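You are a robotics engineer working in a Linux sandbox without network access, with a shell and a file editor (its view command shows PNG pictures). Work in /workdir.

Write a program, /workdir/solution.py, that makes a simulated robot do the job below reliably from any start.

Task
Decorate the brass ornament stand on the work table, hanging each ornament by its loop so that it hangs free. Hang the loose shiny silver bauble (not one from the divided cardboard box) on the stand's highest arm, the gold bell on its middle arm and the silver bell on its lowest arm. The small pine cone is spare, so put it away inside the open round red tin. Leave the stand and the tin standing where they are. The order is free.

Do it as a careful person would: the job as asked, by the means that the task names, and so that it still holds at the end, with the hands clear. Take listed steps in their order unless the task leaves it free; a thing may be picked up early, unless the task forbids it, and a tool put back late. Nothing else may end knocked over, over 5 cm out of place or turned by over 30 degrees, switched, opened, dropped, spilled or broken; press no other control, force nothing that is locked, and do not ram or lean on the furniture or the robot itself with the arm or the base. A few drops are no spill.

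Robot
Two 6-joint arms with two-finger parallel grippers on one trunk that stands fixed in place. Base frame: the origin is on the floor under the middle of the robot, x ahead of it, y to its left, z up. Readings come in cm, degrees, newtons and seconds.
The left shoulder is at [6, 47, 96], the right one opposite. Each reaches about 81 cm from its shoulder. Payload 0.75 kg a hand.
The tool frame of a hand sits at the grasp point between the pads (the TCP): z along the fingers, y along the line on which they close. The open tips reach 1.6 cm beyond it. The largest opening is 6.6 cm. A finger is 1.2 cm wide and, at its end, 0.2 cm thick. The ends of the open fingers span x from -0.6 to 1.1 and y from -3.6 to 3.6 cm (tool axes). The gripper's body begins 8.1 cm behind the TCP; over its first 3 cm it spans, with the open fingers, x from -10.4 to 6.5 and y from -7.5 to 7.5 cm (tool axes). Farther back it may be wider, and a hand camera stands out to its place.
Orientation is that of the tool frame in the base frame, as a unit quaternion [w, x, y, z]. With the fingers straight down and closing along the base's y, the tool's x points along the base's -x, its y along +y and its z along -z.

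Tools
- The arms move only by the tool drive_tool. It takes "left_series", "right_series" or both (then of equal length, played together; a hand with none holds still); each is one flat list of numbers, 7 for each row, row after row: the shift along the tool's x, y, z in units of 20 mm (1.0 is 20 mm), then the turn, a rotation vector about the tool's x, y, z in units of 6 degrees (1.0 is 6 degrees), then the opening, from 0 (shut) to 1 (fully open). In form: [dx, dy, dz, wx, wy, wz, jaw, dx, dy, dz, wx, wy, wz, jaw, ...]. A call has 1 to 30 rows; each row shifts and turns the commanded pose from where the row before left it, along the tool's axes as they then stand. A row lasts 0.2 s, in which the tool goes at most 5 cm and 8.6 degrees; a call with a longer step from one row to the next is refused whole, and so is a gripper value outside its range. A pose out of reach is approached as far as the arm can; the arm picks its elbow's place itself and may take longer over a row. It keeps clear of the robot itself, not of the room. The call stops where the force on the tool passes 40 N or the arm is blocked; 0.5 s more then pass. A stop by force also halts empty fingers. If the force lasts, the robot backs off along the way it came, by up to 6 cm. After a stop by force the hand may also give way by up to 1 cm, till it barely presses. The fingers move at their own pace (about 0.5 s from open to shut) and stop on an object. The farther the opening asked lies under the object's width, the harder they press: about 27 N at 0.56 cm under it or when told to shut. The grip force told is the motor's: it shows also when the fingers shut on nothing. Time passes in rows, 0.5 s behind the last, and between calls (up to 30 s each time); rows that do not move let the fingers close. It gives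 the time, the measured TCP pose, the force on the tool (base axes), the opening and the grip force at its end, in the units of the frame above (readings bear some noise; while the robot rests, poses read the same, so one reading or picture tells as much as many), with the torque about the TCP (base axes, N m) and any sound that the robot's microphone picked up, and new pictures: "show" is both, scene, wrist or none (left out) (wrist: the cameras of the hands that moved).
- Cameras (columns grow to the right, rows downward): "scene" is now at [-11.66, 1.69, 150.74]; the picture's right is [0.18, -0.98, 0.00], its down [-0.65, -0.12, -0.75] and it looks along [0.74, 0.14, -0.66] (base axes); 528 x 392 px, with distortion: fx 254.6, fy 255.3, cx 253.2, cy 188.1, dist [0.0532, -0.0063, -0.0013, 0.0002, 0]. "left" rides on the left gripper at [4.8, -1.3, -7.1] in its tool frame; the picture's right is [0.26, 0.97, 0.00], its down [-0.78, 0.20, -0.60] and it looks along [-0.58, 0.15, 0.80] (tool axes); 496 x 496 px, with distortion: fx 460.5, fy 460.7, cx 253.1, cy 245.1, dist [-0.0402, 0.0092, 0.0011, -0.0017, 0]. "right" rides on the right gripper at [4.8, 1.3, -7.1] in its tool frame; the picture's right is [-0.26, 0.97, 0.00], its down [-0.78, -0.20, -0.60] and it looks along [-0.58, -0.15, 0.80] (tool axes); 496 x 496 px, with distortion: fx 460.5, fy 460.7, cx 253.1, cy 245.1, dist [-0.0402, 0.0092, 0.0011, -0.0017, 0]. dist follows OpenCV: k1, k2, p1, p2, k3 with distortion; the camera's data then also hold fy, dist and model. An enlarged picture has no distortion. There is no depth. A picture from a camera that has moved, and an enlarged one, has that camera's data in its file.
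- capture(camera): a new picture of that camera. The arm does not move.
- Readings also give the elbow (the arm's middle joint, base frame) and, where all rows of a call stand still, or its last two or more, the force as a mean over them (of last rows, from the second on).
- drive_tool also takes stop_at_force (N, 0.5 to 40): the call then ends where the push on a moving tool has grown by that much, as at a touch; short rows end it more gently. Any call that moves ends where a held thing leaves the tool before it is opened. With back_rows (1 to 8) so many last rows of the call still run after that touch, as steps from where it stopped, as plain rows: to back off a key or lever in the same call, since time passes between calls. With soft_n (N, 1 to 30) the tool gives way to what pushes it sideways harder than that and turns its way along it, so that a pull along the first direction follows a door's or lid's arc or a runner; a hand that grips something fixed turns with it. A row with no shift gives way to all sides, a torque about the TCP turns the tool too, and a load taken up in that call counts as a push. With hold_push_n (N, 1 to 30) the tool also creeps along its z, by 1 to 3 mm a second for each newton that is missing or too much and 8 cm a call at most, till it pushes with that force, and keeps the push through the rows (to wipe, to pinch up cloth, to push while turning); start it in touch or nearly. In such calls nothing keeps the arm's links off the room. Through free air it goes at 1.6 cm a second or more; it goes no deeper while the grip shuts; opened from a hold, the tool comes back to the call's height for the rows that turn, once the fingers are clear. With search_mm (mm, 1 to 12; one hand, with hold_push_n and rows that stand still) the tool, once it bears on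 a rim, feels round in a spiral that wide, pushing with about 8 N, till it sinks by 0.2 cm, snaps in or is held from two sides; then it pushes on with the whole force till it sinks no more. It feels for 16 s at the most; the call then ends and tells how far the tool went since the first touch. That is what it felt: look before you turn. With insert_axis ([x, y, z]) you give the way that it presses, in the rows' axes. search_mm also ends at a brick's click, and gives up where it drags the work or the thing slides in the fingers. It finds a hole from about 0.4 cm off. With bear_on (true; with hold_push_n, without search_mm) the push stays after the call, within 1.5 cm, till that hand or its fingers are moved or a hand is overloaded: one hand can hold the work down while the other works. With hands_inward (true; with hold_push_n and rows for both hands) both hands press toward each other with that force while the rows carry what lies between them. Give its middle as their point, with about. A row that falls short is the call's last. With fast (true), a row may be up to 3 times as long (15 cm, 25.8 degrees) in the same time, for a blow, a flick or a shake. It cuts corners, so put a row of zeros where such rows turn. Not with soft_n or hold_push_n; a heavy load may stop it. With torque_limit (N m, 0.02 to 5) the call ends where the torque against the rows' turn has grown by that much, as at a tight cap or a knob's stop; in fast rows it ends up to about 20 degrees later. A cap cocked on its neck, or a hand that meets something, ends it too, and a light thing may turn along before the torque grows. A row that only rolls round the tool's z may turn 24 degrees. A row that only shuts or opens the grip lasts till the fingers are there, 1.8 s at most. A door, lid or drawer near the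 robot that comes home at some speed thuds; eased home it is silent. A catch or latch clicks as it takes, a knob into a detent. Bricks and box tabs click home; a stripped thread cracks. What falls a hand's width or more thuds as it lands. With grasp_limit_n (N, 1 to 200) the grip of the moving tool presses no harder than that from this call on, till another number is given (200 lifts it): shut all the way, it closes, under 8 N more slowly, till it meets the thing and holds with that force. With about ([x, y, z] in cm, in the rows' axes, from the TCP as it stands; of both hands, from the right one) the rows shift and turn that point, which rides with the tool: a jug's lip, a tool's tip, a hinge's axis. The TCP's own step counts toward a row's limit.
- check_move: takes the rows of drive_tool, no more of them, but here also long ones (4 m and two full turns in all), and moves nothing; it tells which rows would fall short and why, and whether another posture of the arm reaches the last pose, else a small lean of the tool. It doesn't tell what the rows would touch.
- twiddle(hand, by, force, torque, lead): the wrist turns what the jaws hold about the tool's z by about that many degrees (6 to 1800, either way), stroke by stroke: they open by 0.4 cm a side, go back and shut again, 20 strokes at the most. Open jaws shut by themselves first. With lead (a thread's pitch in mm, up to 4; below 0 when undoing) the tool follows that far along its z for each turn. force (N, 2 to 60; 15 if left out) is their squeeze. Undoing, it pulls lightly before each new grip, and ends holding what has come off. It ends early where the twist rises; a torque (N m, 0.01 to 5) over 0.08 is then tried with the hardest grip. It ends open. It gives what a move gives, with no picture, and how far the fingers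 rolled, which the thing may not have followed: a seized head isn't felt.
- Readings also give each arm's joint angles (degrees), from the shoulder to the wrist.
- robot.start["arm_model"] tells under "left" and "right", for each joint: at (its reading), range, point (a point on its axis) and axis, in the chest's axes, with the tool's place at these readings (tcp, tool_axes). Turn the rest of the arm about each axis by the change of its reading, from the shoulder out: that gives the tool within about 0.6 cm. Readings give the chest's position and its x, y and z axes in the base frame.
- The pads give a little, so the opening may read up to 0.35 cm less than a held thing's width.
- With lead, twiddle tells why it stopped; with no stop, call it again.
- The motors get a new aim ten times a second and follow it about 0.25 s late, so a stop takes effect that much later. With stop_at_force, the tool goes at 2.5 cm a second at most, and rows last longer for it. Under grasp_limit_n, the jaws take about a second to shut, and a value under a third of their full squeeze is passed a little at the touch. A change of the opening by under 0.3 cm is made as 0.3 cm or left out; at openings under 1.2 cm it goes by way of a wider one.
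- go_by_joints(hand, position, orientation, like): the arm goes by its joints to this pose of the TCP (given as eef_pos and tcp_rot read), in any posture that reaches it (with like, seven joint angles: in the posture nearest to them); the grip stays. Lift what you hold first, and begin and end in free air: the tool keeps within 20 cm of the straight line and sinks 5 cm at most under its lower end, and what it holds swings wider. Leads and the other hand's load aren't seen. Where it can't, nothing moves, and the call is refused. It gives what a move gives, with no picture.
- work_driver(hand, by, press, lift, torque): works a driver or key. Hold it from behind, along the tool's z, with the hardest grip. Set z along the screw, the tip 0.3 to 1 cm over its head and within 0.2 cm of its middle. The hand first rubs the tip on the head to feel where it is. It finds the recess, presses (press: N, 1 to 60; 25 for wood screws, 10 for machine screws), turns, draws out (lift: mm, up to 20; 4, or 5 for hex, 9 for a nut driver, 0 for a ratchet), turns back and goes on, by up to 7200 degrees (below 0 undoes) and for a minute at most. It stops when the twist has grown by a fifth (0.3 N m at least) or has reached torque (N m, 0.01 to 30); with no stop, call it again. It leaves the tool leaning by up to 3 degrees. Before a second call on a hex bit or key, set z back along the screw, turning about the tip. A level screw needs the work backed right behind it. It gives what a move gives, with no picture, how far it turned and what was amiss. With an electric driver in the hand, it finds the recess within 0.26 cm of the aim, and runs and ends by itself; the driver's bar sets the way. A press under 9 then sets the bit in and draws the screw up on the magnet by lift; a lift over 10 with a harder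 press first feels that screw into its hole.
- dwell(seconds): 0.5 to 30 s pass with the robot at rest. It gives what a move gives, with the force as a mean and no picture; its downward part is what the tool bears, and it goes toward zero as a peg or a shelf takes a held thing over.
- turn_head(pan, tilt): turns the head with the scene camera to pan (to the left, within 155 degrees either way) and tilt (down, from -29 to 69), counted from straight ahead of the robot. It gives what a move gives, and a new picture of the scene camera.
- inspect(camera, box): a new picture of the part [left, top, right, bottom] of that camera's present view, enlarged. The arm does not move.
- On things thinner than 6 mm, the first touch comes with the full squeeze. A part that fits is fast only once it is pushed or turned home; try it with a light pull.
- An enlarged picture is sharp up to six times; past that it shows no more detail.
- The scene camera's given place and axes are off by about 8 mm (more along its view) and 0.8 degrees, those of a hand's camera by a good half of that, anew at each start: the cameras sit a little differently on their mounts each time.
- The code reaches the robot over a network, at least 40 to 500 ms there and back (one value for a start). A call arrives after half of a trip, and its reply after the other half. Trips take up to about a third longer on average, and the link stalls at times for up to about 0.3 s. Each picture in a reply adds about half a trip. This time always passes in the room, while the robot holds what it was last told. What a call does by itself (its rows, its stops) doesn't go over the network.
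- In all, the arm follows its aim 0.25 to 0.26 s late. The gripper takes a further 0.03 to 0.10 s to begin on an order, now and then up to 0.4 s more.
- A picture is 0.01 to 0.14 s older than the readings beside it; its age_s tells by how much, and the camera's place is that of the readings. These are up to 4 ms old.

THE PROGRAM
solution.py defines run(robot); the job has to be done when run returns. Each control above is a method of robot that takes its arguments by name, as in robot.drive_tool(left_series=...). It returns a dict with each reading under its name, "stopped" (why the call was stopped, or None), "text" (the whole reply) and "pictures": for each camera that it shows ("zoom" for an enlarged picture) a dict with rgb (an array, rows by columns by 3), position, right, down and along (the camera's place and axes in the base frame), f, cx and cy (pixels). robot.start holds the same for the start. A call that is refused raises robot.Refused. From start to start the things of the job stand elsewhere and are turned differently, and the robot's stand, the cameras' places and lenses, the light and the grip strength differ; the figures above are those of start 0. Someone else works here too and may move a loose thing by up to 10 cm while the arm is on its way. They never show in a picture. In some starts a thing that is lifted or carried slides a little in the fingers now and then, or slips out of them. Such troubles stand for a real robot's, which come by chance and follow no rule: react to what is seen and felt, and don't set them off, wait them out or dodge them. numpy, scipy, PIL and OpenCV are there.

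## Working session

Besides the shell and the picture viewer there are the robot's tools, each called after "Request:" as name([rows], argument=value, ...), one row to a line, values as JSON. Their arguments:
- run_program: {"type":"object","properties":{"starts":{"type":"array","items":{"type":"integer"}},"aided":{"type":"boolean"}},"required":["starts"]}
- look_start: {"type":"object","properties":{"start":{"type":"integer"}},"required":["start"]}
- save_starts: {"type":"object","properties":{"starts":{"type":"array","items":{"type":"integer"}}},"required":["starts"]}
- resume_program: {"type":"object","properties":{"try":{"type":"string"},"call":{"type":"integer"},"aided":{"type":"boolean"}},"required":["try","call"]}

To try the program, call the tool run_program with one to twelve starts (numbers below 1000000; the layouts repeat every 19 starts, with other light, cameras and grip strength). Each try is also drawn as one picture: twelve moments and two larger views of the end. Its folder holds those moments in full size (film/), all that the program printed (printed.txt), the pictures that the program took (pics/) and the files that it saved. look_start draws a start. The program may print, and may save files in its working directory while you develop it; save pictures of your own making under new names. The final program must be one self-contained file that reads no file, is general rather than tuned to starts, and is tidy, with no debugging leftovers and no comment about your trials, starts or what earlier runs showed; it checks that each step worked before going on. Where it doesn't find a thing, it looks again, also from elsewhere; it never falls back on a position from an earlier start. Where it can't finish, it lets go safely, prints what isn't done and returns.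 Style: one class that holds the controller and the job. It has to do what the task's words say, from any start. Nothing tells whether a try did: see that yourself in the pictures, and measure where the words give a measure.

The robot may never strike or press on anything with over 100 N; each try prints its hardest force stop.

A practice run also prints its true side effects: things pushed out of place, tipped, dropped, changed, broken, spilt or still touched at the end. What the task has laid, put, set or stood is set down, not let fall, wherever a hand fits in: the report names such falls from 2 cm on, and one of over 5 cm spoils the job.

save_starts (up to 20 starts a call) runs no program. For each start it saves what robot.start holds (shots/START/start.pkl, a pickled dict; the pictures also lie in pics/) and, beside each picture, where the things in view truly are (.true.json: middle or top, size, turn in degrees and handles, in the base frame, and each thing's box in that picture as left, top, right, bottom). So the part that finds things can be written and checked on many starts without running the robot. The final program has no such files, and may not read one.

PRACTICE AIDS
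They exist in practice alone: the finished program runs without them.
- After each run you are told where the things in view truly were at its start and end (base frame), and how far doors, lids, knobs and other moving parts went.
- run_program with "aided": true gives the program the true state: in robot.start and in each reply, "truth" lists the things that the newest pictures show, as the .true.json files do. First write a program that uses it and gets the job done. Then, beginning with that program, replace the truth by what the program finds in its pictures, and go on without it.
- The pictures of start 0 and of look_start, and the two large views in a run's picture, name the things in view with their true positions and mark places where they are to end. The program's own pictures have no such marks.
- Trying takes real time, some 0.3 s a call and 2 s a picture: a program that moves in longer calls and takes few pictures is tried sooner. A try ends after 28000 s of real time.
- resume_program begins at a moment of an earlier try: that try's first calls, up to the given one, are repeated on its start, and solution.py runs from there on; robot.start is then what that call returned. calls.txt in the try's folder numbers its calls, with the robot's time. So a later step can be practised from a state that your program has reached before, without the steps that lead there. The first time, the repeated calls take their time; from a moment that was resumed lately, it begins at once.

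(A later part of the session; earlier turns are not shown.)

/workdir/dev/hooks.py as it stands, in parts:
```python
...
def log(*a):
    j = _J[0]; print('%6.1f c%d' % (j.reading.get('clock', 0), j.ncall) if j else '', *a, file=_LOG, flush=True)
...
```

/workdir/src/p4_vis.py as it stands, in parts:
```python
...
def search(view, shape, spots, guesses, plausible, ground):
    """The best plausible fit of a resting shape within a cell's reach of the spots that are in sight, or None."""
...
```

```bash
cd /workdir; cat src/p4_vis.py
```

```text
# ---------------------------------------------------------------- pictures

OPPONENT = np.array([[1 / 3, 0.7, -0.4], [1 / 3, 0, 0.8], [1 / 3, -0.7, -0.4]], np.float32)
CONTRAST, CELL, SLACK = 0.03, 8, 0.15


def make_view(picture):
    """A picture as a pinhole view, whose pose has the axes right, down and along."""
    rgb = np.ascontiguousarray(picture['rgb'], np.uint8)
    f, cx, cy = picture['f'], picture['cx'], picture['cy']
    if 'dist' in picture:
        lens, ideal = (np.array([[f, 0, cx], [0, fy, cy], [0, 0, 1]]) for fy in (picture['fy'], f))
        maps = cv2.initUndistortRectifyMap(lens, np.array(picture['dist'], float), None, ideal, rgb.shape[1::-1],
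                                           cv2.CV_32FC1)
        rgb = cv2.remap(rgb, *maps, cv2.INTER_CUBIC, borderMode=cv2.BORDER_REPLICATE)
    pose = from_axes(picture['position'], picture['right'], picture['down'], picture['along'])
    return Data(rgb=rgb, pose=frame(place_of(pose), spin_of(pose)), f=f, centre=np.array([cx, cy]), boxes=None)


def project(view, points):
    local = apply(inv(view.pose), points)
    return view.centre + view.f * local[..., :2] / np.maximum(local[..., 2:], 1.0)


def ray(view, pixel):
    return unit(view.pose[:3, :3] @ np.r_[pixel - view.centre, view.f])


def in_sight(view, points):
    pixels = project(view, points)
    inside = ((pixels > 3) & (pixels < np.array(view.rgb.shape[1::-1]) - 4)).all(-1)
    return inside if view.boxes is None else inside & ~hidden(place_of(view.pose), points, view.boxes)


def patch(view, middle, radius, density):
    """The part of a view round a place, turned to face it and scaled to `density` pixels a cm there."""
    eye = place_of(view.pose)
    along = unit(middle - eye)
    right = unit(np.cross(view.pose[:3, 1], along))
    pose = from_axes(eye, right, np.cross(along, right), along)
    f, half = density * norm(middle - eye), int(radius * density)
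    source = np.array([[view.f, 0, view.centre[0]], [0, view.f, view.centre[1]], [0, 0, 1]])
    warp = source @ (inv(view.pose) @ pose)[:3, :3] @ inv([[f, 0, half], [0, f, half], [0, 0, 1]])
    image = view.rgb.astype(np.float32)
    if view.f > f:
        image = cv2.GaussianBlur(image, (0, 0), 0.4 * view.f / f)
    size, back = (2 * half + 1,) * 2, cv2.WARP_INVERSE_MAP
    rgb = cv2.warpPerspective(image, warp, size, flags=cv2.INTER_LINEAR | back, borderMode=cv2.BORDER_REPLICATE)
    clear = cv2.warpPerspective(np.ones(image.shape[:2], np.uint8), warp, size, flags=cv2.INTER_NEAREST | back)
    return Data(rgb=rgb, tones=cv2.GaussianBlur(np.log(rgb + 25) @ OPPONENT, (0, 0), 0.7), pose=pose, f=f, whole=view,
                centre=np.array([half, half], float), clear=cv2.erode(clear, np.ones((5, 5), np.uint8)), maps=None,
                lines=None)


def sample(image, pixels):
    flat = np.asarray(pixels, np.float32).reshape(len(pixels), -1, 2)
    values = cv2.remap(image, flat, None, cv2.INTER_LINEAR, borderMode=cv2.BORDER_REPLICATE)
    return values.reshape(pixels.shape[:-1] + image.shape[2:])


# ---------------------------------------------------------------- outlines

def beside_ball(shape, points, eye):
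    """Whether points, from the middle of a shape's ball, show clear of it: on a mirror, any wire seems to fit."""
    sight = unit(points - eye)
    return not shape.ball or norm(points - sight * (points * sight).sum(-1, keepdims=True), axis=-1) > shape.ball + 0.25


def outline(shape, eye):
    """Points, tangents and rod radii (0 at a plain edge) of what an eye sees of a shape, in the shape's frame."""
    bearing, distance = np.arctan2(eye[1], eye[0]), np.hypot(eye[0], eye[1]) + 1e-6
    profile, sides = shape.profile, np.diff(shape.profile, axis=0)
    normals = unit(sides[:, ::-1] * [1, -1])
    facing = normals[:, 0] * profile[:-1, 0] - normals[:, 1] * (eye[2] - profile[:-1, 1])
    limits = np.arccos(np.clip(facing / (np.maximum(normals[:, 0], 1e-6) * distance), -1, 1))
    points, tangents = [], []
    for start, side, limit in zip(profile, sides, limits):
        count = round(norm(side) / shape.pitch)
        if 0 < limit < np.pi and count and start[0] + side[0] / 2 > 0.1:
            along = start + np.outer((np.arange(count) + 0.5) / count, side)
            for angle in (bearing - limit, bearing + limit):
                plane = np.array([[np.cos(angle), np.sin(angle), 0], Z])
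                points.append(along @ plane)
                tangents.append(np.tile(unit(side) @ plane, (count, 1)))
    for index, (radius, height) in enumerate(profile[1:-1], 1):
        low, high = sorted(limits[index - 1:index + 1])
        low = 0 if index in shape.creases else low
        convex = sides[index - 1, 0] * sides[index, 1] > sides[index - 1, 1] * sides[index, 0]
        count = round((high - low) * radius / shape.pitch) if convex else 0
        angle = low + (np.arange(count) + 0.5) / max(count, 1) * (high - low)
        angle = bearing + np.r_[angle, -angle]
        points.append(np.column_stack([radius * np.cos(angle), radius * np.sin(angle), height + 0 * angle]))
        tangents.append(np.column_stack([-np.sin(angle), np.cos(angle), 0 * angle]))
    if shape.ball:
        towards, sine = unit(eye), min(shape.ball / norm(eye), 0.95)
        across = unit(np.cross(towards, [0.31, 0.52, 0.79]))
        rim = circle(72) @ [across, np.cross(towards, across), towards]
        points.append(shape.ball * (sine * towards + np.sqrt(1 - sine ** 2) * rim))
        tangents.append(np.cross(towards, rim))
    points, tangents = np.vstack(points + [shape.wires[0]]), np.vstack(tangents + [shape.wires[1]])
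    radii = np.r_[np.zeros(len(points) - len(shape.wires[2])), shape.wires[2]]
    sight = points[:, None] + unit(eye - points)[:, None] * np.linspace(0.4, 8, 20)[:, None]
    wall = np.interp(sight[..., 2], profile[:, 1], profile[:, 0], left=0, right=0)
    inside = (np.hypot(sight[..., 0], sight[..., 1]) < wall - 0.06) | (norm(sight, axis=-1) < (shape.ball or 0) - 0.06)
    seen = ~inside.any(1) & ((radii == 0) | beside_ball(shape, points, eye))
    return points[seen], tangents[seen], radii[seen]


def drawn(part, shape, pose):
    """The outline in a patch: points, pixels, unit normals, half widths (0 at a plain edge) and what is in sight."""
    eye = place_of(part.pose)
    points, tangents, radii = outline(shape, apply(inv(pose), eye))
    points, ahead = apply(pose, points), apply(pose, points + 0.05 * tangents)
    pixels = project(part, points)
    normals = unit(project(part, ahead) - pixels + 1e-9)[:, ::-1] * [1, -1]
    widths = radii * part.f / np.maximum((points - eye) @ part.pose[:3, 2], 1)
    return points, pixels, normals, widths, in_sight(part.whole, points)


def edge_maps(part):
    """How clearly an edge of each of eight directions passes near each pixel; clutter counts nothing."""
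    if part.maps is None:
        dx, dy = (cv2.Sobel(part.tones, cv2.CV_32F, *order, scale=1 / 8) for order in ((1, 0), (0, 1)))
        xx, xy, yy = (cv2.GaussianBlur((a * b).sum(-1), (0, 0), 0.8) for a, b in ((dx, dx), (dx, dy), (dy, dy)))
        total, maps = xx + yy, []
        gain = np.sqrt(total) / (np.sqrt(total) + CONTRAST) * part.clear
        for angle in np.arange(8) * np.pi / 4:
            agreement = ((xx - yy) * np.float32(np.cos(angle)) + 2 * xy * np.float32(np.sin(angle))) / (total + 1e-7)
            maps.append(cv2.dilate(gain * np.maximum(agreement, 0) ** 2, np.ones((3, 3), np.uint8)))
        mean = np.mean(maps, 0)
        part.maps = [cv2.GaussianBlur(layer - mean, (0, 0), 0.8) for layer in maps]
    return part.maps


def slide(part, shape, pose, reach):
    """Slides an outline over a patch by up to `reach` pixels; gives the best score and its pixel shift."""
    _, pixels, normals, widths, _ = drawn(part, shape, pose)
    thick = widths > 2
    flank = (widths * thick)[:, None] * normals
    pixels, normals = np.vstack([pixels + flank, (pixels - flank)[thick]]), np.vstack([normals, normals[thick]])
    layers = np.round(np.arctan2(normals[:, 1], normals[:, 0]) * 8 / np.pi).astype(int) % 8
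    maps, size = edge_maps(part), len(part.tones)
    total = np.zeros((2 * reach + 1,) * 2, np.float32)
    for (x, y), layer in zip(np.round(pixels).astype(int) - reach, layers):
        left, top, right, bottom = max(x, 0), max(y, 0), min(x + len(total), size), min(y + len(total), size)
        if left < right and top < bottom:
            total[top - y:bottom - y, left - x:right - x] += maps[layer][top:bottom, left:right]
    _, score, _, where = cv2.minMaxLoc(total)
    return score / max(len(pixels), 1), np.array(where, float) - reach


def edge_profiles(part, pixels, normals, widths, offsets):
    """The strength (0 to 1) of the expected edge, rod or wire at offsets along each normal."""
    across = normals[:, None, None]
    along = across[..., ::-1] * [1, -1] * np.array([-1.5, 0, 1.5])[:, None]

    def slope(shift):
        spots = pixels[:, None, None] + across * (offsets + shift[:, None])[:, :, None, None] + along
        return (sample(part.tones, spots + 0.6 * across) - sample(part.tones, spots - 0.6 * across)).mean(2) / 1.2

    half = np.where(widths > 0, np.maximum(widths, 1.2), 0)
    near, far = slope(-half), slope(half)
    pair = np.sqrt(norm(near, axis=-1) * norm(far, axis=-1))
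    ridge = np.sqrt(np.maximum(-(near * far).sum(-1), 0))
    strength = np.where(((widths > 0) & (widths < 2))[:, None], ridge, pair)
    return strength / (strength + CONTRAST)


def openness(part, poses):
    """What a loop's match is worth: one that is seen edge on fits any straight line."""
    return np.minimum(0.4 + 2 * np.abs(poses[..., :3, 1] @ part.pose[:3, 2]), 1)


def loop_scores(part, shape, poses):
    """How well the loop lies on thin lines in a patch, for each of many poses."""
    span, across = np.arange(len(part.tones)) - part.centre[0], circle(16)[:8, :2]
    along = across[:, ::-1] * [1, -1]
    if part.lines is None:
        maps = [edge_profiles(part, part.centre + np.outer(span, tangent), np.tile(normal, (len(span), 1)),
                              np.ones(len(span)), span) for normal, tangent in zip(across, along)]
        maps = [np.clip(2.5 * cv2.dilate(layer, np.ones((1, 3), np.uint8)) - 0.5, 0, 1) for layer in maps]
        part.lines = np.array([layer - cv2.blur(layer, (21, 5)) for layer in maps])
    points, places = shape.wires[0][::2] @ poses[:, :3, :3].swapaxes(1, 2), poses[:, None, :3, 3]
    pixels = project(part, points + places) - part.centre
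    clear = beside_ball(shape, points, place_of(part.pose) - places)
    sides = np.roll(pixels, -1, 1) - np.roll(pixels, 1, 1)
    layers = np.round(np.arctan2(sides[..., 0], -sides[..., 1]) * 8 / np.pi).astype(int) % 8
    rows, columns = (np.clip((pixels * axes[layers]).sum(-1) + len(span) / 2, 0, len(span) - 1).astype(int)
                     for axes in (along, across))
    return (clear * part.lines[layers, rows, columns]).mean(1) * openness(part, poses)


def match_edges(part, shape, pose, reach):
    """For each outline point: its pixel distance to the nearest edge, that edge's strength, how the distance
    changes with the pose, whether it belongs to a wire, and what it is worth (nothing where it is out of sight)."""
    points, pixels, normals, widths, visible = drawn(part, shape, pose)
    offsets = np.arange(-2 * reach - 1, 2 * reach + 1.1, 0.5)
    strength = edge_profiles(part, pixels, normals, widths, offsets)
    before, here, after = strength[:, :-2], strength[:, 1:-1], strength[:, 2:]
    peaks = here * ((here >= before) & (here > after))
    best = np.arange(len(points)), np.argmax(peaks * np.exp(-0.5 * (offsets[1:-1] / reach) ** 2), 1)
    bend = np.minimum(before[best] + after[best] - 2 * here[best], -1e-6)
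    errors = offsets[1:-1][best[1]] + np.clip(0.25 * (before[best] - after[best]) / bend, -0.25, 0.25)
    local = apply(inv(part.pose), points)
    depth = np.maximum(local[:, 2:], 1)
    slopes = np.hstack([normals, -(normals * local[:, :2]).sum(1, keepdims=True) / depth]) * part.f / depth
    slopes = slopes @ part.pose[:3, :3].T
    rows = np.hstack([slopes, np.cross(points - apply(pose, shape.middle), slopes)])
    worth = visible * np.where(widths > 0, openness(part, pose) if shape.loop else 1, 1)
    return errors, peaks[best] * visible, rows, widths > 0, worth


def fit(parts, shape, pose, expected, deviations):
    """Draws a pose onto the edges in one or two patches, held to an expected one by six deviations (shift, turn).
    The second patch may be out of line with the first by a little slack.

    Gives the pose, its covariance, a score, the share of the outline that is in sight, the share of that which lies
    on edges, and that share for the wires alone, in the patch that shows them best."""
    weight, slack = np.diag(np.r_[deviations, [SLACK] * 3] ** -2), np.zeros(3)
    for reach in (6, 4, 3, 2, 1.5, 1.2, 1.2):
        matches = [match_edges(part, shape, frame(index * slack) @ pose, reach) for index, part in enumerate(parts)]
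        errors, strength, rows, wire, worth = (np.concatenate(column) for column in zip(*matches))
        second = np.arange(len(rows)) >= len(matches[0][0])
        rows = np.hstack([rows, rows[:, :3] * second[:, None]])
        strayed, step = np.r_[difference(pose, expected, shape.middle), slack], np.zeros(9)
        for _ in range(4):
            weights = strength ** 2 / (1 + ((errors - rows @ step) / (0.45 * reach)) ** 2) ** 2
            normal = rows.T @ (rows * weights[:, None]) + weight
            step = np.linalg.solve(normal, rows.T @ (weights * errors) - weight @ strayed)
        pose, slack = frame(step[:3]) @ around(apply(pose, shape.middle), step[3:6]) @ pose, slack + step[6:]
    support = worth * np.clip(strength * 2.5 - 0.5, 0, 1) * np.exp(-0.5 * (errors / 0.8) ** 2)
    count = np.sum(~wire) + len(parts) * len(shape.wires[0])
    return Data(pose=pose, covariance=inv(normal)[:6, :6], parts=parts, shape=shape, slack=slack,
                score=(support - (0.2 + 0.15 * wire) * worth).sum() / count - 0.004 * strayed @ weight @ strayed,
                seen=np.mean(worth > 0), share=support.sum() / (worth.sum() + 5),
                wire_share=max(support[own].sum() / (worth[own].sum() + 5) for own in (wire & second, wire & ~second)))


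def turn_loop(found, expected, deviations):
    """Tries a fit's loop in the directions that the body's outline does not tell apart; gives the best fit."""
    leans = found.pose @ found.shape.leans
    if expected is None:
        leans = leans[np.abs(leans[:, 2, 2] - found.pose[2, 2]) < 0.15]
    else:
        leans = leans[leans[:, :3, 2] @ found.pose[:3, 2] > np.cos(3 * deviations[5])]
    poses = (leans[:, None] @ about(Z, np.arange(-90, 90, 10) * DEGREE)).reshape(-1, 4, 4)

    def turns(pose):
        return np.arccos(np.clip(np.einsum('...ij,ij', poses[:, :3, :3], pose[:3, :3]) / 2 - 0.5, -1, 1))

    scores, fits = -0.05 * turns(found.pose), []
    for index, part in enumerate(found.parts):
        scores += loop_scores(part, found.shape, frame(index * found.slack) @ poses)
    for _ in range(2 + len(found.parts)):
        pose = poses[np.argmax(scores)]
        scores[turns(pose) < 15 * DEGREE] = -np.inf
        fits.append(fit(found.parts, found.shape, pose, pose if expected is None else expected, deviations))
    return max(fits + [found], key=lambda each: each.score + 0.02 * (each is found))


def candidates(view, shape, guesses, reach, density, resting):
    """Slides each guess over a view by up to `reach` cm; gives the resulting (score, pose) pairs, best first.

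    Resting things keep their height; others swing round the eye, as they would if the camera were turned."""
    eye, middles = place_of(view.pose), apply(guesses, shape.middle)
    part = patch(view, middles.mean(0), shape.size + reach + norm(np.ptp(middles, axis=0)) / 2, density)
    found = []
    for guess, middle in zip(guesses, middles):
        score, shift = slide(part, shape, guess, round(reach * density))
        line = ray(part, project(part, middle) + shift)
        if resting and line[2] < -0.15:
            found.append((score, frame(eye + line * (middle[2] - eye[2]) / line[2] - middle) @ guess))
        else:
            found.append((score, around(eye, np.cross(unit(middle - eye), line)) @ guess))
    return sorted(found, key=lambda pair: -pair[0])


def locate(views, shape, guesses, reach, density, deviations, expected=None, tries=4):
    """The best fit of a shape near the guesses. With no expected pose, it is taken to rest as they do."""
    starts = [pose for view in views
              for _, pose in candidates(view, shape, guesses, reach, max(density / 2, 4), expected is None)[:tries]]
    fits = []
    for pose in starts + list(guesses if len(guesses) == 1 else ()):
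        parts = [patch(view, apply(pose, shape.middle), shape.size + 1.5, density) for view in views]
        fits.append(fit(parts, shape, pose, pose if expected is None else expected, deviations))
    found = max(fits, key=lambda each: each.score)
    unsure = shape.loop and deviations[5] > 5 * DEGREE
    return turn_loop(found, expected, deviations) if unsure and found.share > 0.25 else found


def resting_deviations(pose):
    """How far a thing may be from a resting pose in which it stands, leans on something or lies."""
    if pose[2, 2] > np.cos(5 * DEGREE):
        return spread([3, 3, 0.25], [1, 1, 30])
    return spread([3, 3, 0.3], [5, 5, 30]) if pose[2, 2] > 0.9 else spread([3, 3, 0.25], 10)


def resting_at(shape, rests, spot):
    """Resting poses, moved so that the shape's middle is above a spot on the table."""
    return frame(spot - apply(rests, shape.middle) * [1, 1, 0]) @ rests


def grounded(shape, pose):
    """The pose, raised or lowered until the shape's body touches the height zero."""
    rims = shape.profile @ [-norm(pose[2, :2]), pose[2, 2]]
    return frame(-(pose[2, 3] + min(rims.min(), -(shape.ball or 0))) * Z) @ pose


def locate_resting(view, shape, spot, reach, density, last=None):
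    """The best fit of a shape that rests near a spot in any of its ways. Most likely, it rests as in its last pose,
    or else in its first way."""
    ways = shape.rests if last is None else [grounded(shape, last)[None]] + shape.rests
    fits = [locate([view], shape, resting_at(shape, rests, spot), reach, density, resting_deviations(rests[0]), tries=2)
            for rests in ways]
    return fits[np.argmax([found.score - 0.04 * index for index, found in enumerate(fits)])]


def blindness(eyes, shape, pose, shun):
    """A cost for eyes that see a shape's loop edge on or against its body, or are near those to be shunned."""
    _, facing, along = np.abs(unit(apply(pose, shape.loop * Z) - eyes) @ pose[:3, :3]).T
    return (8 * np.maximum(0.8 - facing, 0) ** 2 + (40 if shape.ball else 10) * np.maximum(along - 0.6, 0) ** 2
            + sum(6 * np.exp(-((eyes - eye) ** 2).sum(1) / 150) for eye in shun))


def is_clear(found):
    return found.seen > 0.5 and found.share > (0.5 if found.wire_share > 0.5 or not found.shape.loop else 0.6)


def tint(view, shape, pose):
    """By how much a shape's body is brighter, warmer and greener than what lies round it."""
    part = patch(view, apply(pose, shape.middle), shape.size + 3, 6)
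    _, pixels, _, widths, _ = drawn(part, shape, pose)
    body = cv2.fillConvexPoly(0 * part.clear, cv2.convexHull(pixels[widths == 0].round().astype(np.int32)), 1)
    inside, outside = (cv2.distanceTransform(mask, cv2.DIST_L2, 3) for mask in (body, 1 - body))
    return np.median(part.tones[inside > 2], 0) - np.median(part.tones[outside > 4], 0)


def has_tint(view, thing, pose):
    colour = tint(view, thing.shape, pose)
    return np.all((thing.tints[0] < colour) & (colour < thing.tints[1]))


def is_filled(view, tin):
    """Whether something that is not red shows in the opening of the tin."""
    disc = np.vstack([radius * circle(round(12 * radius)) for radius in np.arange(0.5, 4.6, 0.5)])
    points, part = apply(tin, disc + 5.4 * Z), patch(view, apply(tin, TIN.middle), TIN.size + 1, 8)
    return np.mean(in_sight(view, points) & (sample(part.tones, project(part, points))[:, 2] > -0.15)) > 0.08


def search(view, shape, spots, guesses, plausible, ground):
    """The best plausible fit of a resting shape within a cell's reach of the spots that are in sight, or None."""
    density, tried, fits = min(shape.density, 10), [], []
    hits = [hit for spot in spots[in_sight(view, spots + shape.middle / 2)]
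            for hit in candidates(view, shape, resting_at(shape, guesses, spot), 0.6 * CELL, min(density, 8), True)[:1]]
    for _, pose in sorted(hits, key=lambda hit: -hit[0])[:30]:
        spot = np.r_[apply(pose, shape.middle)[:2], spots[0, 2]]
        if len(tried) < 4 and all(norm(spot - other) > 3 for other in tried) and plausible(pose):
            tried.append(spot)
            found = locate_resting(view, shape, ground(spot), 2.5, density)
            if is_clear(found) and plausible(found.pose):
                fits.append(found)
    return max(fits, key=lambda found: found.score, default=None)
```

```bash
cd /workdir; cat src/p3_arm.py; cat dev/hooks.py; cat dev/drops.py
```

```text
# ---------------------------------------------------------------- the arms

OTHER = {'left': 'right', 'right': 'left'}
SIDE = {'left': -1, 'right': 1}
UPPER_ARM, FOREARM, HAND_LENGTH, FULL_OPENING = np.array([5.95, 0, 30]), 30.0, 20.0, 6.6
UPPER_ARM_SLANT = np.arctan2(UPPER_ARM[0], UPPER_ARM[2])
LOWEST, HIGHEST = np.radians([[-170, -98, 20, -168, 10, -168], [170, 68.5, 160, 168, 120, 168]])
EASY, PARKED = np.radians([[-170, -98, 45, -168, 18, -168], [-25, -25, 85, 0, 95, 0]])
TRUNK = balls(np.linspace([4, -60, 74], [4, 60, 74], 13), 14)
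FINGERS = slice(6, 14)


def shoulder(hand):
    return np.array([6.0, -47.0 * SIDE[hand], 96.0])


def links(hand, joints):
    """The frames of the upper arm, the forearm and the tool."""
    angles = np.moveaxis(joints * [SIDE[hand], 1, 1, SIDE[hand], 1, SIDE[hand]], -1, 0)
    upper = frame(shoulder(hand)) @ about(Z, angles[0]) @ about(Y, angles[1])
    fore = upper @ frame(UPPER_ARM) @ about(Y, angles[2])
    wrist = fore @ frame(FOREARM * Z) @ about(Z, angles[3]) @ about(Y, angles[4]) @ about(Z, angles[5])
    return upper, fore, wrist @ frame(HAND_LENGTH * Z)


def solve(hand, tool):
    """The joint angles for tool poses, elbow up; out of reach, the elbow comes out straight."""
    wrist = apply(tool, -HAND_LENGTH * Z) - shoulder(hand)
    span, upper = norm(wrist, axis=-1), norm(UPPER_ARM)
    bend = np.arccos(np.clip((span ** 2 - upper ** 2 - FOREARM ** 2) / (2 * upper * FOREARM), -1, 1))
    waist = np.arctan2(wrist[..., 1], wrist[..., 0])
    lean = np.arccos(wrist[..., 2] / span) - np.arctan2(FOREARM * np.sin(bend), upper + FOREARM * np.cos(bend))
    rest = about(Y, -lean - bend) @ about(Z, -waist) @ tool
    return np.stack([SIDE[hand] * waist, lean - UPPER_ARM_SLANT, bend + UPPER_ARM_SLANT,
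                     SIDE[hand] * np.arctan2(rest[..., 1, 2], rest[..., 0, 2]),
                     np.arccos(np.clip(rest[..., 2, 2], -1, 1)),
                     SIDE[hand] * np.arctan2(rest[..., 2, 1], -rest[..., 2, 0])], -1)


def strain(joints):
    """A cost that grows towards the ends of the joints' ranges and is infinite beyond them. A stretched elbow costs
    too, since the joints' friction then reads as a large force."""
    room = np.minimum(joints - LOWEST, HIGHEST - joints) / (15 * DEGREE)
    stretch = np.maximum(58 - joints[..., 2] / DEGREE, 0) / 15
    return np.where((room > 0).all(-1), 2 * (np.maximum(1 - room, 0) ** 2).sum(-1) + 2 * stretch ** 2, np.inf)


def straight_way(hand, start, goal, shares):
    """Postures between two others in which the wrist turns evenly while the TCP keeps near the straight line."""
    path, (first, last) = start + shares * (goal - start), place_of(links(hand, np.array([start, goal]))[2])
    for _ in range(8):
        tools = links(hand, path)[2]
        shifted = frame(0.5 * (first + shares * (last - first) - place_of(tools))) @ tools
        path[:, :3] = solve(hand, shifted)[:, :3]
    return path


def lag(hand, joints):
    """How far the joints rest beyond their command, by weight and friction, after falling and after rising angles."""
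    upper, fore, tool = links(hand, joints)
    levers = np.array([upper[:3, :3] @ unit(UPPER_ARM), fore[:3, 2], tool[:3, 2]]) @ np.cross(upper[:3, 1], Z)
    return np.radians([[0.15, levers @ [1.76, 1.94, 0.75] - 1.01, levers @ [0, 0.75, 0.07] + 0.05, 0.2, 0.35, 0.2],
                       [-0.15, levers @ [0.57, 0.17, 0.2] - 0.72, levers @ [0, 0.49, 0.07] - 0.65, -0.2, -0.2, -0.2]])


def arm_boxes(hand, joints, opening, load=()):
    """An arm as rounded boxes (frames, half sizes, radii), with spheres in the tool frame as its load."""
    upper, fore, tool = links(hand, joints)
    parts = [([0, 0, -10.3], [3, 7.5, 2.2], 0), ([-6.6, 0, -11], [4.6, 2.6, 3], 0), ([0, 0, -17.5], [3.2, 3.2, 5.5], 0),
             ([4.35, 1.3 * SIDE[hand], -8.9], [2.35, 2, 2.1], 0)]
    for (near, far), side in product([(0, 1.5), (1.5, 3.2), (3.2, 5.5), (5.5, 9.7)], (-1, 1)):
        depth = 0.25 * near + 0.75 * far
        low = np.array([-0.17 - 0.345 * depth, opening / 2 + 0.095 * near, 1.6 - far])
        high = np.array([0.82 + 0.205 * depth, opening / 2 + min(0.16 + 0.425 * depth, 2.6), 1.6 - near])
        parts.append(((low + high) / 2 * [1, side, 1], (high - low) / 2, 0))
    parts += [(sphere[:3], [0, 0, 0], sphere[3]) for sphere in load]
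    centres, halves, radii = zip(*parts)
    limbs = np.stack([upper @ frame(0.75 * UPPER_ARM, UPPER_ARM_SLANT * Y), fore @ frame(FOREARM / 2 * Z)], -3)
    return Data(frames=np.concatenate([limbs, tool[..., None, :, :] @ frame(centres)], -3),
                halves=np.vstack([7.5 * Z, 15 * Z, halves]), radii=np.r_[4.5, 4, radii])


def arm_balls(hand, joints):
    """Generous spheres round an arm, for the other one to keep away from."""
    upper, fore, tool = links(hand, joints)
    hand_points = np.array([[0, 0, -15], [0, 5, -10], [0, -5, -10], [-7, 0, -11], [4, 0, -9], [0, 0, -2]])
    return balls(np.vstack([np.linspace(place_of(upper), place_of(fore), 4), apply(tool, hand_points),
                            np.linspace(place_of(fore), apply(fore, FOREARM * Z), 5)[1:]]), 7.5)


def clearance(boxes, spheres, floor):
    """The least distance from an arm's boxes to the spheres and the table top, which the fingers may come closer to."""
    axes, places = boxes.frames[..., :3, :3].astype(np.float32), place_of(boxes.frames).astype(np.float32)
    outside = np.abs(spheres[:, :3].astype(np.float32) @ axes - places[..., None, :] @ axes)
    outside = np.maximum(outside - boxes.halves[:, None].astype(np.float32), 0)
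    gaps = np.sqrt(np.einsum('...i,...i', outside, outside)) - spheres[:, 3].astype(np.float32)
    heights = places[..., 2] - (np.abs(axes[..., 2, :]) * boxes.halves).sum(-1) - floor
    heights[..., FINGERS] += np.minimum(2 * heights[..., FINGERS] - 0.9, 1.3)
    return (np.minimum(gaps.min(-1), heights) - boxes.radii).min(-1)


def hidden(eyes, points, boxes):
    """Whether one of the boxes lies between an eye and a point."""
    back, halves = inv(boxes.frames), boxes.halves + boxes.radii[:, None] + 0.15
    start, end = (np.einsum('bij,...j->...bi', back[:, :3, :3], ends) + place_of(back) for ends in (eyes, points))
    low, high = ((side * halves - start) / (end - start + 1e-9) for side in (-1, 1))
    enter, leave = np.minimum(low, high).max(-1), np.maximum(low, high).min(-1)
    return ((enter < leave) & (enter > 0) & (enter < 1)).any(-1)


def cubes(spheres):
    return Data(frames=frame(spheres[:, :3]), halves=0 * spheres[:, :3], radii=spheres[:, 3])


def joined(*sets):
    return Data(**{key: np.concatenate([vars(boxes)[key] for boxes in sets]) for key in vars(sets[0])})


def resampled(path, lengths, shares):
    """The rows of a path at shares of its length; `lengths` are those of its legs."""
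    travelled = np.r_[0, np.cumsum(lengths + 1e-9)]
    return np.column_stack([np.interp(shares * travelled[-1], travelled, column) for column in path.T])




# ======== dev only
import pickle as _pk, time as _tm, traceback as _tb, threading as _th, os as _os
_LOG = open('log.txt', 'w'); _REC = []; _N = [0]; _J = [None]; _T0 = _tm.time()
np.set_printoptions(linewidth=200, suppress=True, precision=2)
def log(*a):
    j = _J[0]; print('%6.1f c%d' % (j.reading.get('clock', 0), j.ncall) if j else '', *a, file=_LOG, flush=True)
_NAMES={'gold bell ornament':'gold bell','silver bell ornament':'silver bell','shiny silver bauble':'silver bauble','pine cone ornament':'pine cone','round tin':'tin'}
def true_poses(truth):
    T={o['name']:o for o in truth}; out={}
    for k,n in _NAMES.items():
        if k in T:
            o=T[k]; P=frame(o['centre'],np.radians(o['yaw'])*Z)@about(X,np.radians(o['tilt']))
            out[n]=P@frame(-Z*(2.3 if 'bauble' in k else o['size'][2]/2))
    if 'top arm of the stand' in T:
        o=T['top arm of the stand']; a=np.radians(o['yaw']-90); out['stand']=frame(o['top'],a*Z)@frame([-7,0,-33.2])
    return out
def overlay(r,k=0,size=330):
    v=r.parts[k]; sc=size/len(v.rgb)
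    im=cv2.resize(np.clip(v.rgb,0,255).astype(np.uint8)[...,::-1],(size,size),interpolation=cv2.INTER_CUBIC if sc>1 else cv2.INTER_AREA).copy()
    _,u,n,w,vis=drawn(v,r.shape,r.pose)
    for x,o in list(zip((u+.5)*sc-.5,vis))[::2]:
        if np.abs(x).max()<1e4: cv2.circle(im,tuple(int(t) for t in np.round(x*8)),6,(255,255,0) if o else (0,0,255),-1,shift=3)
    cv2.putText(im,'%.2f w%.2f s%.2f'%(r.share,r.wire_share,r.seen),(3,size-5),0,.45,(0,255,0),1)
    return im
import sys as _sys
def _note(r, who, views, shape, extra=''):
    _N[0] += 1
    if r is not None and who != 'learn_from_fingers':
        for i in range(len(r.parts)):
            im = overlay(r, i); cv2.putText(im, '%d %s c%d' % (_N[0], who, _J[0].ncall), (3, 14), 0, .45, (0, 255, 0), 1); cv2.imwrite('o%03d_%d_%s.jpg' % (_N[0], i, who), im)
    name = [n for n in ('STAND','BELL','BAUBLE','CONE','TIN') if globals()[n] is shape]
    log('  locate', _N[0], who, *name, 'NONE' if r is None else 'share %.2f wire %.2f seen %.2f n %d' % (r.share, r.wire_share, r.seen, len(views)), extra)
    if who != 'learn_from_fingers':
        for v in views:
            if not hasattr(v, 'png'): v.png = cv2.imencode('.png', v.rgb)[1]
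        _REC.append(dict(kind='locate', n=_N[0], who=who, views=[Data(**dict(vars(v), rgb=v.png)) for v in views], shape=name, pose=None if r is None else r.pose, truth=dict(_J[0].truth), stand=_J[0].stand(), args=_A[0]))
_A = [None]
_locate, _locate_resting, _search = locate, locate_resting, search
def locate(views, shape, *a, **k):
    who = _sys._getframe(1).f_code.co_name
    r = _locate(views, shape, *a, **k)
    if who not in ('locate_resting', '<listcomp>') and _J[0]:
        e = a[4] if len(a) > 4 else a[0][0]; _A[0] = a
        _note(r, who, views, shape, 'd %s' % (difference(r.pose, e, shape.middle) * [1, 1, 1, 57.3, 57.3, 57.3]).round(1))
    return r
def locate_resting(view, shape, *a):
    who = _sys._getframe(1).f_code.co_name
    r = _locate_resting(view, shape, *a); _A[0] = a
    if who != 'search': _note(r, who, [view], shape, 'at %s axis %s' % (place_of(r.pose), r.pose[:3, 2]))
    return r
def search(view, shape, spots, *a):
    r = _search(view, shape, spots, *a); _A[0] = None
    _note(r, 'search', [view], shape, '%s spots %d' % (view.camera, len(spots)) + ('' if r is None else ' at %s axis %s tint %s' % (place_of(r.pose), r.pose[:3, 2], tint(view, shape, r.pose))))
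    return r
def _wrap(name, after=None, before=None):
    f = getattr(Decorator, name)
    def g(self, *a, **k):
        b = before(self, *a, **k) if before else None
        try:
            r = f(self, *a, **k)
        except RuntimeError as e:
            log('  !!', name, e); raise
        if after: after(self, r, b, *a, **k)
        return r
    setattr(Decorator, name, g)
def _called(self, r, b, control, **k):
    self.ncall += 1
    if r.get('truth'):
        for n, P in true_poses(r['truth']).items():
            if n in self.truth and norm(place_of(P) - place_of(self.truth[n])) > 0.7 and not any(t and t.name == n for t in self.held.values()): log('  TRUTH', n, place_of(self.truth[n]).round(1), '->', place_of(P).round(1), P[:3, 2])
            self.truth[n] = P
    if r.get('stopped'): log('  STOPPED', control, r['stopped'], '|', r['text'][:300].replace('\n', ' '))
    r.pop('text', None)
_wrap('call', _called)
def _followed(self, r, b, hand, path, pace, *a):
    g = np.atleast_2d(path)[-1]; q = self.joints(hand)
    _REC.append(dict(kind='follow', hand=hand, start=b, goal=g, q=q, cmd=self.command[hand], rising=self.rising[hand].copy(), pace=pace))
    log('    follow', hand, pace, 'dq', np.degrees(g - b).round(1), 'err', np.degrees(q - g), 'tcp', place_of(self.tool(hand)) - place_of(self.tool(hand, g)), 'w %.2f' % self.opening(hand))
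_wrap('follow', _followed, lambda self, hand, *a: self.joints(hand))
_wrap('learn', lambda self, r, b, view, found, *a: log('  learn', view.camera, r, 'offs', np.degrees(self.state[OFFSETS[view.camera]]) if view.camera in OTHER else '', 'mount', self.state[MOUNTS[view.camera]] * [1, 1, 1, 57.3, 57.3, 57.3], 'stand', self.state[STAND_POSE] * [1, 1, 1, 57.3]))
def _planned(self, r, b, thing, hands):
    if not r: return log('plan', thing.name, 'NONE', place_of(thing.pose), thing.pose[:3, 2])
    p, final = r, r.goals.final; t = thing.pose @ p.grasp; g = p.tools[-2]
    hp = lambda t: 'head %.0f pitch %.0f yz %.2f xz %.2f' % (np.degrees(np.arctan2(t[1, 2], t[0, 2])), -np.degrees(np.arcsin(t[2, 2])), t[2, 1], t[2, 0])
    log('plan', thing.name, p.hand, final, 'cost %.1f' % p.cost, '| pick', hp(t), '| goal', hp(g), 'tilt %.0f' % np.degrees(np.arccos(min(1, p.goal[2, 2]))), 'yaw %.0f' % np.degrees(np.arcsin((self.stand() @ ARMS[thing.arm])[:3, 0] @ p.goal[:3, 0])) if thing.arm else '', 'hold', place_of(p.grasp).round(1), 'q', np.degrees(self.joints_for(p.hand, t)).round(), np.degrees(p.joints[-2]).round(), 'cpu %.1f' % (_tm.process_time() - b))
_wrap('plan', _planned, lambda *a: _tm.process_time())
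_wrap('set_jaw', lambda self, r, b, hand, o: log('  jaw', hand, o, '->', self.opening(hand), self.reading[hand + '_grip_force']))
_wrap('measure_grip', lambda self, r, b, hand, thing: log('  grip', r, 'change', difference(thing.grip, b, thing.shape.loop * Z) * [1, 1, 1, 57.3, 57.3, 57.3], 'loop in arm', apply(inv(self.stand() @ ARMS[thing.arm]) @ self.tool(hand) @ thing.grip, thing.shape.loop * Z)), lambda self, hand, thing: thing.grip)
_wrap('watch', lambda self, r, b, hand, *a: log('  watch', hand, r - place_of(self.stand())))
_wrap('survey', lambda self, r, b, things: log('surveyed', [(t.name, 'done' if t.done else 'placed' if t.placed else None if t.pose is None else 'err %.1f' % norm(place_of(self.stand() @ inv(self.truth['stand']) @ self.truth[t.name]) - place_of(t.pose)) if t.name in self.truth and 'stand' in self.truth else 'seen') for t in things]))
for _n in ('handle', 'pick_up', 'hang', 'stow', 'let_go', 'put_back', 'calibrate', 'set_down', 'travel', 'glide'):
    _wrap(_n, None, (lambda n: lambda self, *a, **k: log(n, *[getattr(x, 'name', x) for x in a if isinstance(x, str) or hasattr(x, 'name')]) if n not in ('travel', 'glide') else None)(_n))
_init = Decorator.__init__
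def _new_init(self, robot):
    self.ncall = 0; self.truth = true_poses(robot.start.get('truth') or []); _init(self, robot); _J[0] = self
Decorator.__init__ = _new_init
_run = run
def run(robot):
    def bite():
        print('WATCHDOG', flush=True); _pk.dump(_REC, open('rec.pkl', 'wb')); _os._exit(3)
    t = _th.Timer(4000, bite); t.daemon = True; t.start()
    try:
        _run(robot)
    except Exception:
        log(_tb.format_exc()); print(_tb.format_exc()[-400:])
    finally:
        t.cancel(); _pk.dump(_REC, open('rec.pkl', 'wb')); log('end real %.0f cpu %.0f' % (_tm.time() - _T0, _tm.process_time()))


# ======== dev only: lets things fall on purpose, to practise picking them up again
_follow = Decorator.follow
def _dropping(self, hand, path, pace, *a):
    if not hasattr(self, 'drops'):
        R = np.random.default_rng(int(abs(sum(self.robot.start['left_eef_pos'])) * 1000))
        names = ['gold bell', 'silver bell', 'pine cone', 'silver bauble']
        self.drops = {n: (1.5, R.uniform(0.6, 1)) if R.random() < 0.55 else (CARRY_PACE, R.uniform(0.1, 0.6)) for n in names}
    thing = self.held[hand]
    if thing and thing.name in self.drops and pace == self.drops[thing.name][0] and self.opening(hand) > 1:
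        share = self.drops.pop(thing.name)[1]
        _follow(self, hand, path[:max(1, int(share * len(path)))], pace)
        log('DROP', thing.name, place_of(self.tool(hand)))
        self.set_jaw(hand, FULL_OPENING); self.set_jaw(hand, 0)
        raise RuntimeError('let fall on purpose')
    return _follow(self, hand, path, pace, *a)
Decorator.follow = _dropping
```

```bash
cd /workdir; python3 - <<'E'
import glob,re,collections
import numpy as np
S=collections.defaultdict(list)
for f in sorted(glob.glob('runs/01[345]_start*/log.txt')):
    first=True
    for l in open(f):
        if 'calibrate' in l: first=False
        m=re.search(r'locate \d+ search (\w+) share ([\d.]+) wire ([\d.]+) seen ([\d.]+) n 1 (\w+) spots \d+ at \[(.*?)\] axis \[(.*?)\]',l)
        if m:
            if first: S[m[1]].append(float(m[2]))
            else: print(f[5:17],m[1],m[2],m[3],m[4],m[5],np.array(m[6].split(),float).round(),m[7].split()[2]) if not f.startswith('runs/015_start5') or f[14:16] in('52','54','55','56','57','58') else None
for k,v in S.items(): print(k,len(v),np.sort(v)[:14],np.median(v))
E
```

```text
014_start117 CONE 0.77 0.68 1.00 scene [ 35. -19.  76.] 1.
014_start118 CONE 0.74 0.67 1.00 scene [ 40. -13.  76.] 1.
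014_start119 BELL 0.71 0.85 1.00 scene [59. 11. 76.] 1.
014_start119 BELL 0.74 0.00 0.52 right [60.  8. 76.] 1.
015_start52/ BELL 0.51 0.55 1.00 left [78. 19. 79.] -0.3
015_start52/ BELL 0.54 0.52 0.89 left [78. 19. 79.] -0.25
015_start52/ BAUBLE 0.53 0.62 1.00 scene [ 86. -47.  79.] -0.41
015_start52/ BELL 0.63 0.63 1.00 scene [47.  1. 76.] 1.
015_start52/ CONE 0.73 0.64 1.00 scene [ 47. -16.  78.] -0.07
015_start54/ BELL 0.80 0.83 1.00 scene [58. 13. 76.] 1.
015_start54/ BAUBLE 0.76 0.73 1.00 scene [60. 11. 79.] -0.42
015_start54/ BELL 0.79 0.64 1.00 scene [39. -7. 76.] 1.
015_start54/ CONE 0.72 0.54 1.00 scene [ 37. -14.  76.] 1.
015_start55/ BELL 0.74 0.78 1.00 scene [66. 22. 76.] 1.
015_start55/ BAUBLE 0.58 0.58 1.00 scene [ 87. -46.  79.] -0.03
015_start55/ CONE 0.79 0.73 1.00 scene [42. -8. 76.] 1.
015_start56/ BELL 0.73 0.77 1.00 scene [72. 21. 76.] 1.
015_start56/ BAUBLE 0.75 0.49 1.00 scene [73. 31. 79.] -0.31
015_start56/ BAUBLE 0.56 0.55 1.00 scene [ 86. -48.  79.] -0.36
015_start56/ BELL 0.65 0.66 1.00 scene [45.  0. 76.] 1.
015_start56/ CONE 0.80 0.79 1.00 scene [ 48. -11.  78.] -0.08
015_start57/ STAND 0.73 0.81 1.00 scene [54. -1. 76.] 1.
015_start57/ STAND 0.74 0.81 1.00 scene [54. -1. 76.] 1.
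015_start57/ BELL 0.63 0.82 1.00 scene [55. 12. 78.] -0.16
015_start57/ STAND 0.75 0.80 1.00 scene [54. -1. 76.] 1.
015_start57/ STAND 0.74 0.81 1.00 scene [54. -1. 76.] 1.
015_start57/ BAUBLE 0.69 0.76 1.00 scene [59. 12. 79.] -0.35
015_start57/ STAND 0.73 0.77 1.00 scene [54. -1. 76.] 1.
015_start57/ STAND 0.74 0.80 1.00 scene [54. -1. 76.] 1.
015_start57/ BELL 0.73 0.62 1.00 scene [40. -6. 76.] 1.
015_start57/ STAND 0.70 0.79 1.00 scene [54. -1. 76.] 1.
015_start57/ STAND 0.73 0.82 1.00 scene [54. -1. 76.] 1.
015_start57/ CONE 0.80 0.69 1.00 scene [ 45. -23.  79.] -0.18
015_start57/ STAND 0.70 0.78 1.00 scene [54. -1. 76.] 1.
015_start57/ STAND 0.71 0.81 1.00 scene [54. -1. 76.] 1.
015_start57/ STAND 0.69 0.76 1.00 scene [54. -1. 76.] 1.
015_start58/ BELL 0.55 0.75 1.00 scene [74. 19. 79.] -0.28
015_start58/ BAUBLE 0.72 0.70 1.00 scene [67. 18. 79.] -0.43
015_start58/ BELL 0.61 0.72 1.00 scene [40. -2. 76.] 1.
015_start58/ BELL 0.61 0.71 1.00 scene [40. -2. 76.] 1.
015_start58/ BELL 0.62 0.71 1.00 scene [40. -2. 76.] 1.
015_start58/ BELL 0.66 0.56 1.00 scene [39. -2. 76.] 1.
015_start58/ CONE 0.82 0.71 1.00 scene [48. -8. 76.] 1.
015_start58/ CONE 0.76 0.64 1.00 scene [48. -3. 79.] -0.18
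015_start58/ BELL 0.64 0.59 0.66 scene [74. 19. 79.] -0.33
015_start58/ CONE 0.82 0.69 1.00 scene [44. -6. 78.] -0.05
STAND 34 [0.61 0.61 0.65 0.73 0.73 0.75 0.76 0.79 0.8  0.81 0.81 0.82 0.83 0.83] 0.84
TIN 34 [0.73 0.74 0.76 0.77 0.77 0.77 0.77 0.78 0.78 0.78 0.78 0.78 0.79 0.79] 0.79
BELL 71 [0.59 0.59 0.6  0.61 0.62 0.62 0.63 0.63 0.64 0.64 0.64 0.64 0.65 0.66] 0.71
BAUBLE 35 [0.61 0.61 0.64 0.65 0.66 0.67 0.69 0.69 0.7  0.7  0.7  0.7  0.72 0.72] 0.74
CONE 34 [0.69 0.74 0.75 0.75 0.75 0.75 0.76 0.76 0.76 0.76 0.76 0.76 0.77 0.77] 0.79
```

```bash
cd /workdir; cat dev/lg.sh; grep -n -E "handle|!!|DROP|TRUTH|put_back|STOPPED|surveyed|grip " runs/015_start59/log.txt | cut -c1-170 | head -70
```

```text
#!/bin/bash
# lg.sh run from to : compact log between sim times
awk -v a=${2:-0} -v b=${3:-1e9} '$1>=a && $1<=b' runs/$1/log.txt | grep -vE "follow|learn_from_fingers|learn (left|right|scene) True|learn_from_stand STAND share 0.[6-9]|!! (travel|glide|hang|follow|plan|pick_up|stow)" | sed -E 's/yz [-0-9.]+ xz [-0-9.]+//g; s/hold \[[^]]*\]//; s/  +/ /g; s/\.([] ])/\1/g; s/\[ /[/g; s/ \]/]/g; s/locate //; s/share //; s/wire /w/; s/seen /s/; s/^ //' | cut -c1-${W:-170}
51:  98.3 c28 surveyed [('tin', 'err 0.2'), ('gold bell', 'err 0.1'), ('silver bauble', 'err 0.1'), ('silver bell', 'err 0.1'), ('pine cone', 'err 0.2')]
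52:  98.3 c28 handle gold bell
67: 136.6 c40 DROP gold bell [65.08 19.48 84.85]
70: 143.2 c42   !! glide let fall on purpose
71: 143.2 c42   !! pick_up let fall on purpose
72: 143.2 c42   !! handle let fall on purpose
85: 161.4 c51 surveyed [('tin', 'err 0.2'), ('gold bell', 'err 0.2'), ('silver bauble', 'err 0.1'), ('silver bell', 'err 0.1'), ('pine cone', 'err 0.2')]
86: 161.4 c51 handle gold bell
103: 207.1 c66   STOPPED drive_tool stopped in row 10 (left hand): the held thing left the tool; the commanded pose is now the measured one | clock: 207.1 left_eef_pos: [
104: 207.1 c66   !! follow the left arm stopped: stopped in row 10 (left hand): the held thing left the tool; the commanded pose is now the measured one
105: 207.1 c66   !! glide the left arm stopped: stopped in row 10 (left hand): the held thing left the tool; the commanded pose is now the measured one
106: 207.1 c66   !! pick_up the left arm stopped: stopped in row 10 (left hand): the held thing left the tool; the commanded pose is now the measured one
107: 207.1 c66   !! handle the left arm stopped: stopped in row 10 (left hand): the held thing left the tool; the commanded pose is now the measured one
120: 226.2 c76 surveyed [('tin', 'err 0.2'), ('gold bell', 'err 0.2'), ('silver bauble', 'err 0.1'), ('silver bell', 'err 0.1'), ('pine cone', 'err 0.2')]
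121: 226.2 c76 handle gold bell
145: 282.3 c94   locate 50 measure_grip BELL share 0.44 wire 0.32 seen 0.55 n 2 d [-1.2 -0.2 -2.4 -0.2  2.6  4.2]
146: 282.3 c94   locate 51 measure_grip BELL share 0.38 wire 0.35 seen 0.66 n 2 d [  1.   -1.1   0.3 -38.5  17.7   9. ]
147: 282.3 c94   grip False change [ 0.  0.  0. -0. -0. -0.] loop in arm [13.64  0.04  0.02]
154: 291.9 c99   locate 53 measure_grip BELL share 0.39 wire 0.31 seen 0.62 n 2 d [-1.4 -0.3 -2.2  0.5 -1.8  2.9]
155: 291.9 c99   locate 54 measure_grip BELL share 0.40 wire 0.37 seen 0.59 n 2 d [-1.4 -1.1  1.  60.6  8.4 -7.9]
156: 291.9 c99   grip False change [ 0.  0.  0. -0. -0. -0.] loop in arm [13.5   0.03  0.2 ]
162: 300.7 c103   locate 56 measure_grip BELL share 0.32 wire 0.25 seen 0.78 n 2 d [ 0.2  0.1 -0.   0.3 -0.1  3. ]
163: 300.7 c103   locate 57 measure_grip BELL share 0.37 wire 0.24 seen 0.44 n 2 d [  0.7  -0.2  -1.3 -35.9  12.1  -1.1]
164: 300.7 c103   grip False change [ 0.  0.  0. -0. -0. -0.] loop in arm [13.45 -0.07  0.36]
170: 310.1 c107   locate 59 measure_grip BELL share 0.46 wire 0.32 seen 0.59 n 2 d [-1.2 -0.3 -2.4  0.2  0.4  5.7]
171: 310.1 c107   locate 60 measure_grip BELL share 0.35 wire 0.30 seen 0.83 n 2 d [-1.1 -2.  -2.1 28.2  9.1  9.6]
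172: 310.1 c107   grip False change [ 0.  0.  0. -0. -0. -0.] loop in arm [13.57  0.02  0.64]
173: 310.1 c107   !! hang the loop cannot be seen
174: 310.1 c107   !! handle the loop cannot be seen
176: 314.8 c108 put_back left gold bell
177: 320.8 c109   STOPPED drive_tool stopped in row 24 (left hand): the held thing left the tool; the commanded pose is now the measured one | clock: 320.8 left_eef_pos: 
178: 320.8 c109   !! follow the left arm stopped: stopped in row 24 (left hand): the held thing left the tool; the commanded pose is now the measured one
179: 320.8 c109   !! travel the left arm stopped: stopped in row 24 (left hand): the held thing left the tool; the commanded pose is now the measured one
180: 320.8 c109   !! put_back the left arm stopped: stopped in row 24 (left hand): the held thing left the tool; the commanded pose is now the measured one
226: 419.2 c131 surveyed [('tin', 'err 0.4'), ('gold bell', None), ('silver bauble', 'err 0.2'), ('silver bell', 'err 0.2'), ('pine cone', 'err 0.2')]
227: 419.2 c131 handle silver bauble
246: 481.1 c145 DROP silver bauble [63.72 39.42 94.1 ]
249: 487.8 c147   !! travel let fall on purpose
250: 487.8 c147   !! hang let fall on purpose
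251: 487.8 c147   !! handle let fall on purpose
308: 611.9 c168 surveyed [('tin', 'err 0.2'), ('gold bell', None), ('silver bauble', None), ('silver bell', 'err 0.2'), ('pine cone', 'err 0.1')]
309: 611.9 c168 handle silver bell
328: 676.6 c181 DROP silver bell [48.25 -1.79 86.91]
331: 683.6 c183   !! travel let fall on purpose
332: 683.6 c183   !! hang let fall on purpose
333: 683.6 c183   !! handle let fall on purpose
372: 784.4 c205 surveyed [('tin', 'err 0.3'), ('silver bauble', None), ('silver bell', 'err 0.1'), ('pine cone', 'err 0.2')]
373: 784.4 c205 handle silver bell
396: 835.5 c221   locate 159 measure_grip BELL share 0.67 wire 0.76 seen 0.82 n 1 d [-0.3  0.7 -0.   1.6  0.9  4.2]
397: 835.5 c221   grip True change [ 0.31  0.45 -0.35 -3.91  1.51 -1.74] loop in arm [13.48 -0.73  0.58]
402: 842.2 c224   locate 161 measure_grip BELL share 0.70 wire 0.71 seen 0.77 n 1 d [ 0.1  0.1 -0.1  0.7  0.4  0.5]
403: 842.2 c224   grip True change [ 0.05  0.07  0.14 -0.6   0.72  0.04] loop in arm [7.17 0.05 0.33]
415: 865.3 c234 surveyed [('tin', 'err 0.3'), ('silver bell', 'done'), ('pine cone', 'err 0.1')]
416: 865.3 c234 handle pine cone
432: 896.7 c246 DROP pine cone [43.6  -9.64 86.67]
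435: 903.5 c248   !! glide let fall on purpose
436: 903.5 c248   !! pick_up let fall on purpose
437: 903.5 c248   !! handle let fall on purpose
446: 913.6 c255 surveyed [('tin', 'err 0.3'), ('pine cone', 'err 0.2')]
447: 913.6 c255 handle pine cone
480: 973.1 c282 surveyed [('tin', 'err 0.2'), ('pine cone', 'done')]
485: 973.1 c286 surveyed [('tin', 'err 0.3'), ('silver bell', 'done'), ('pine cone', 'done')]
```

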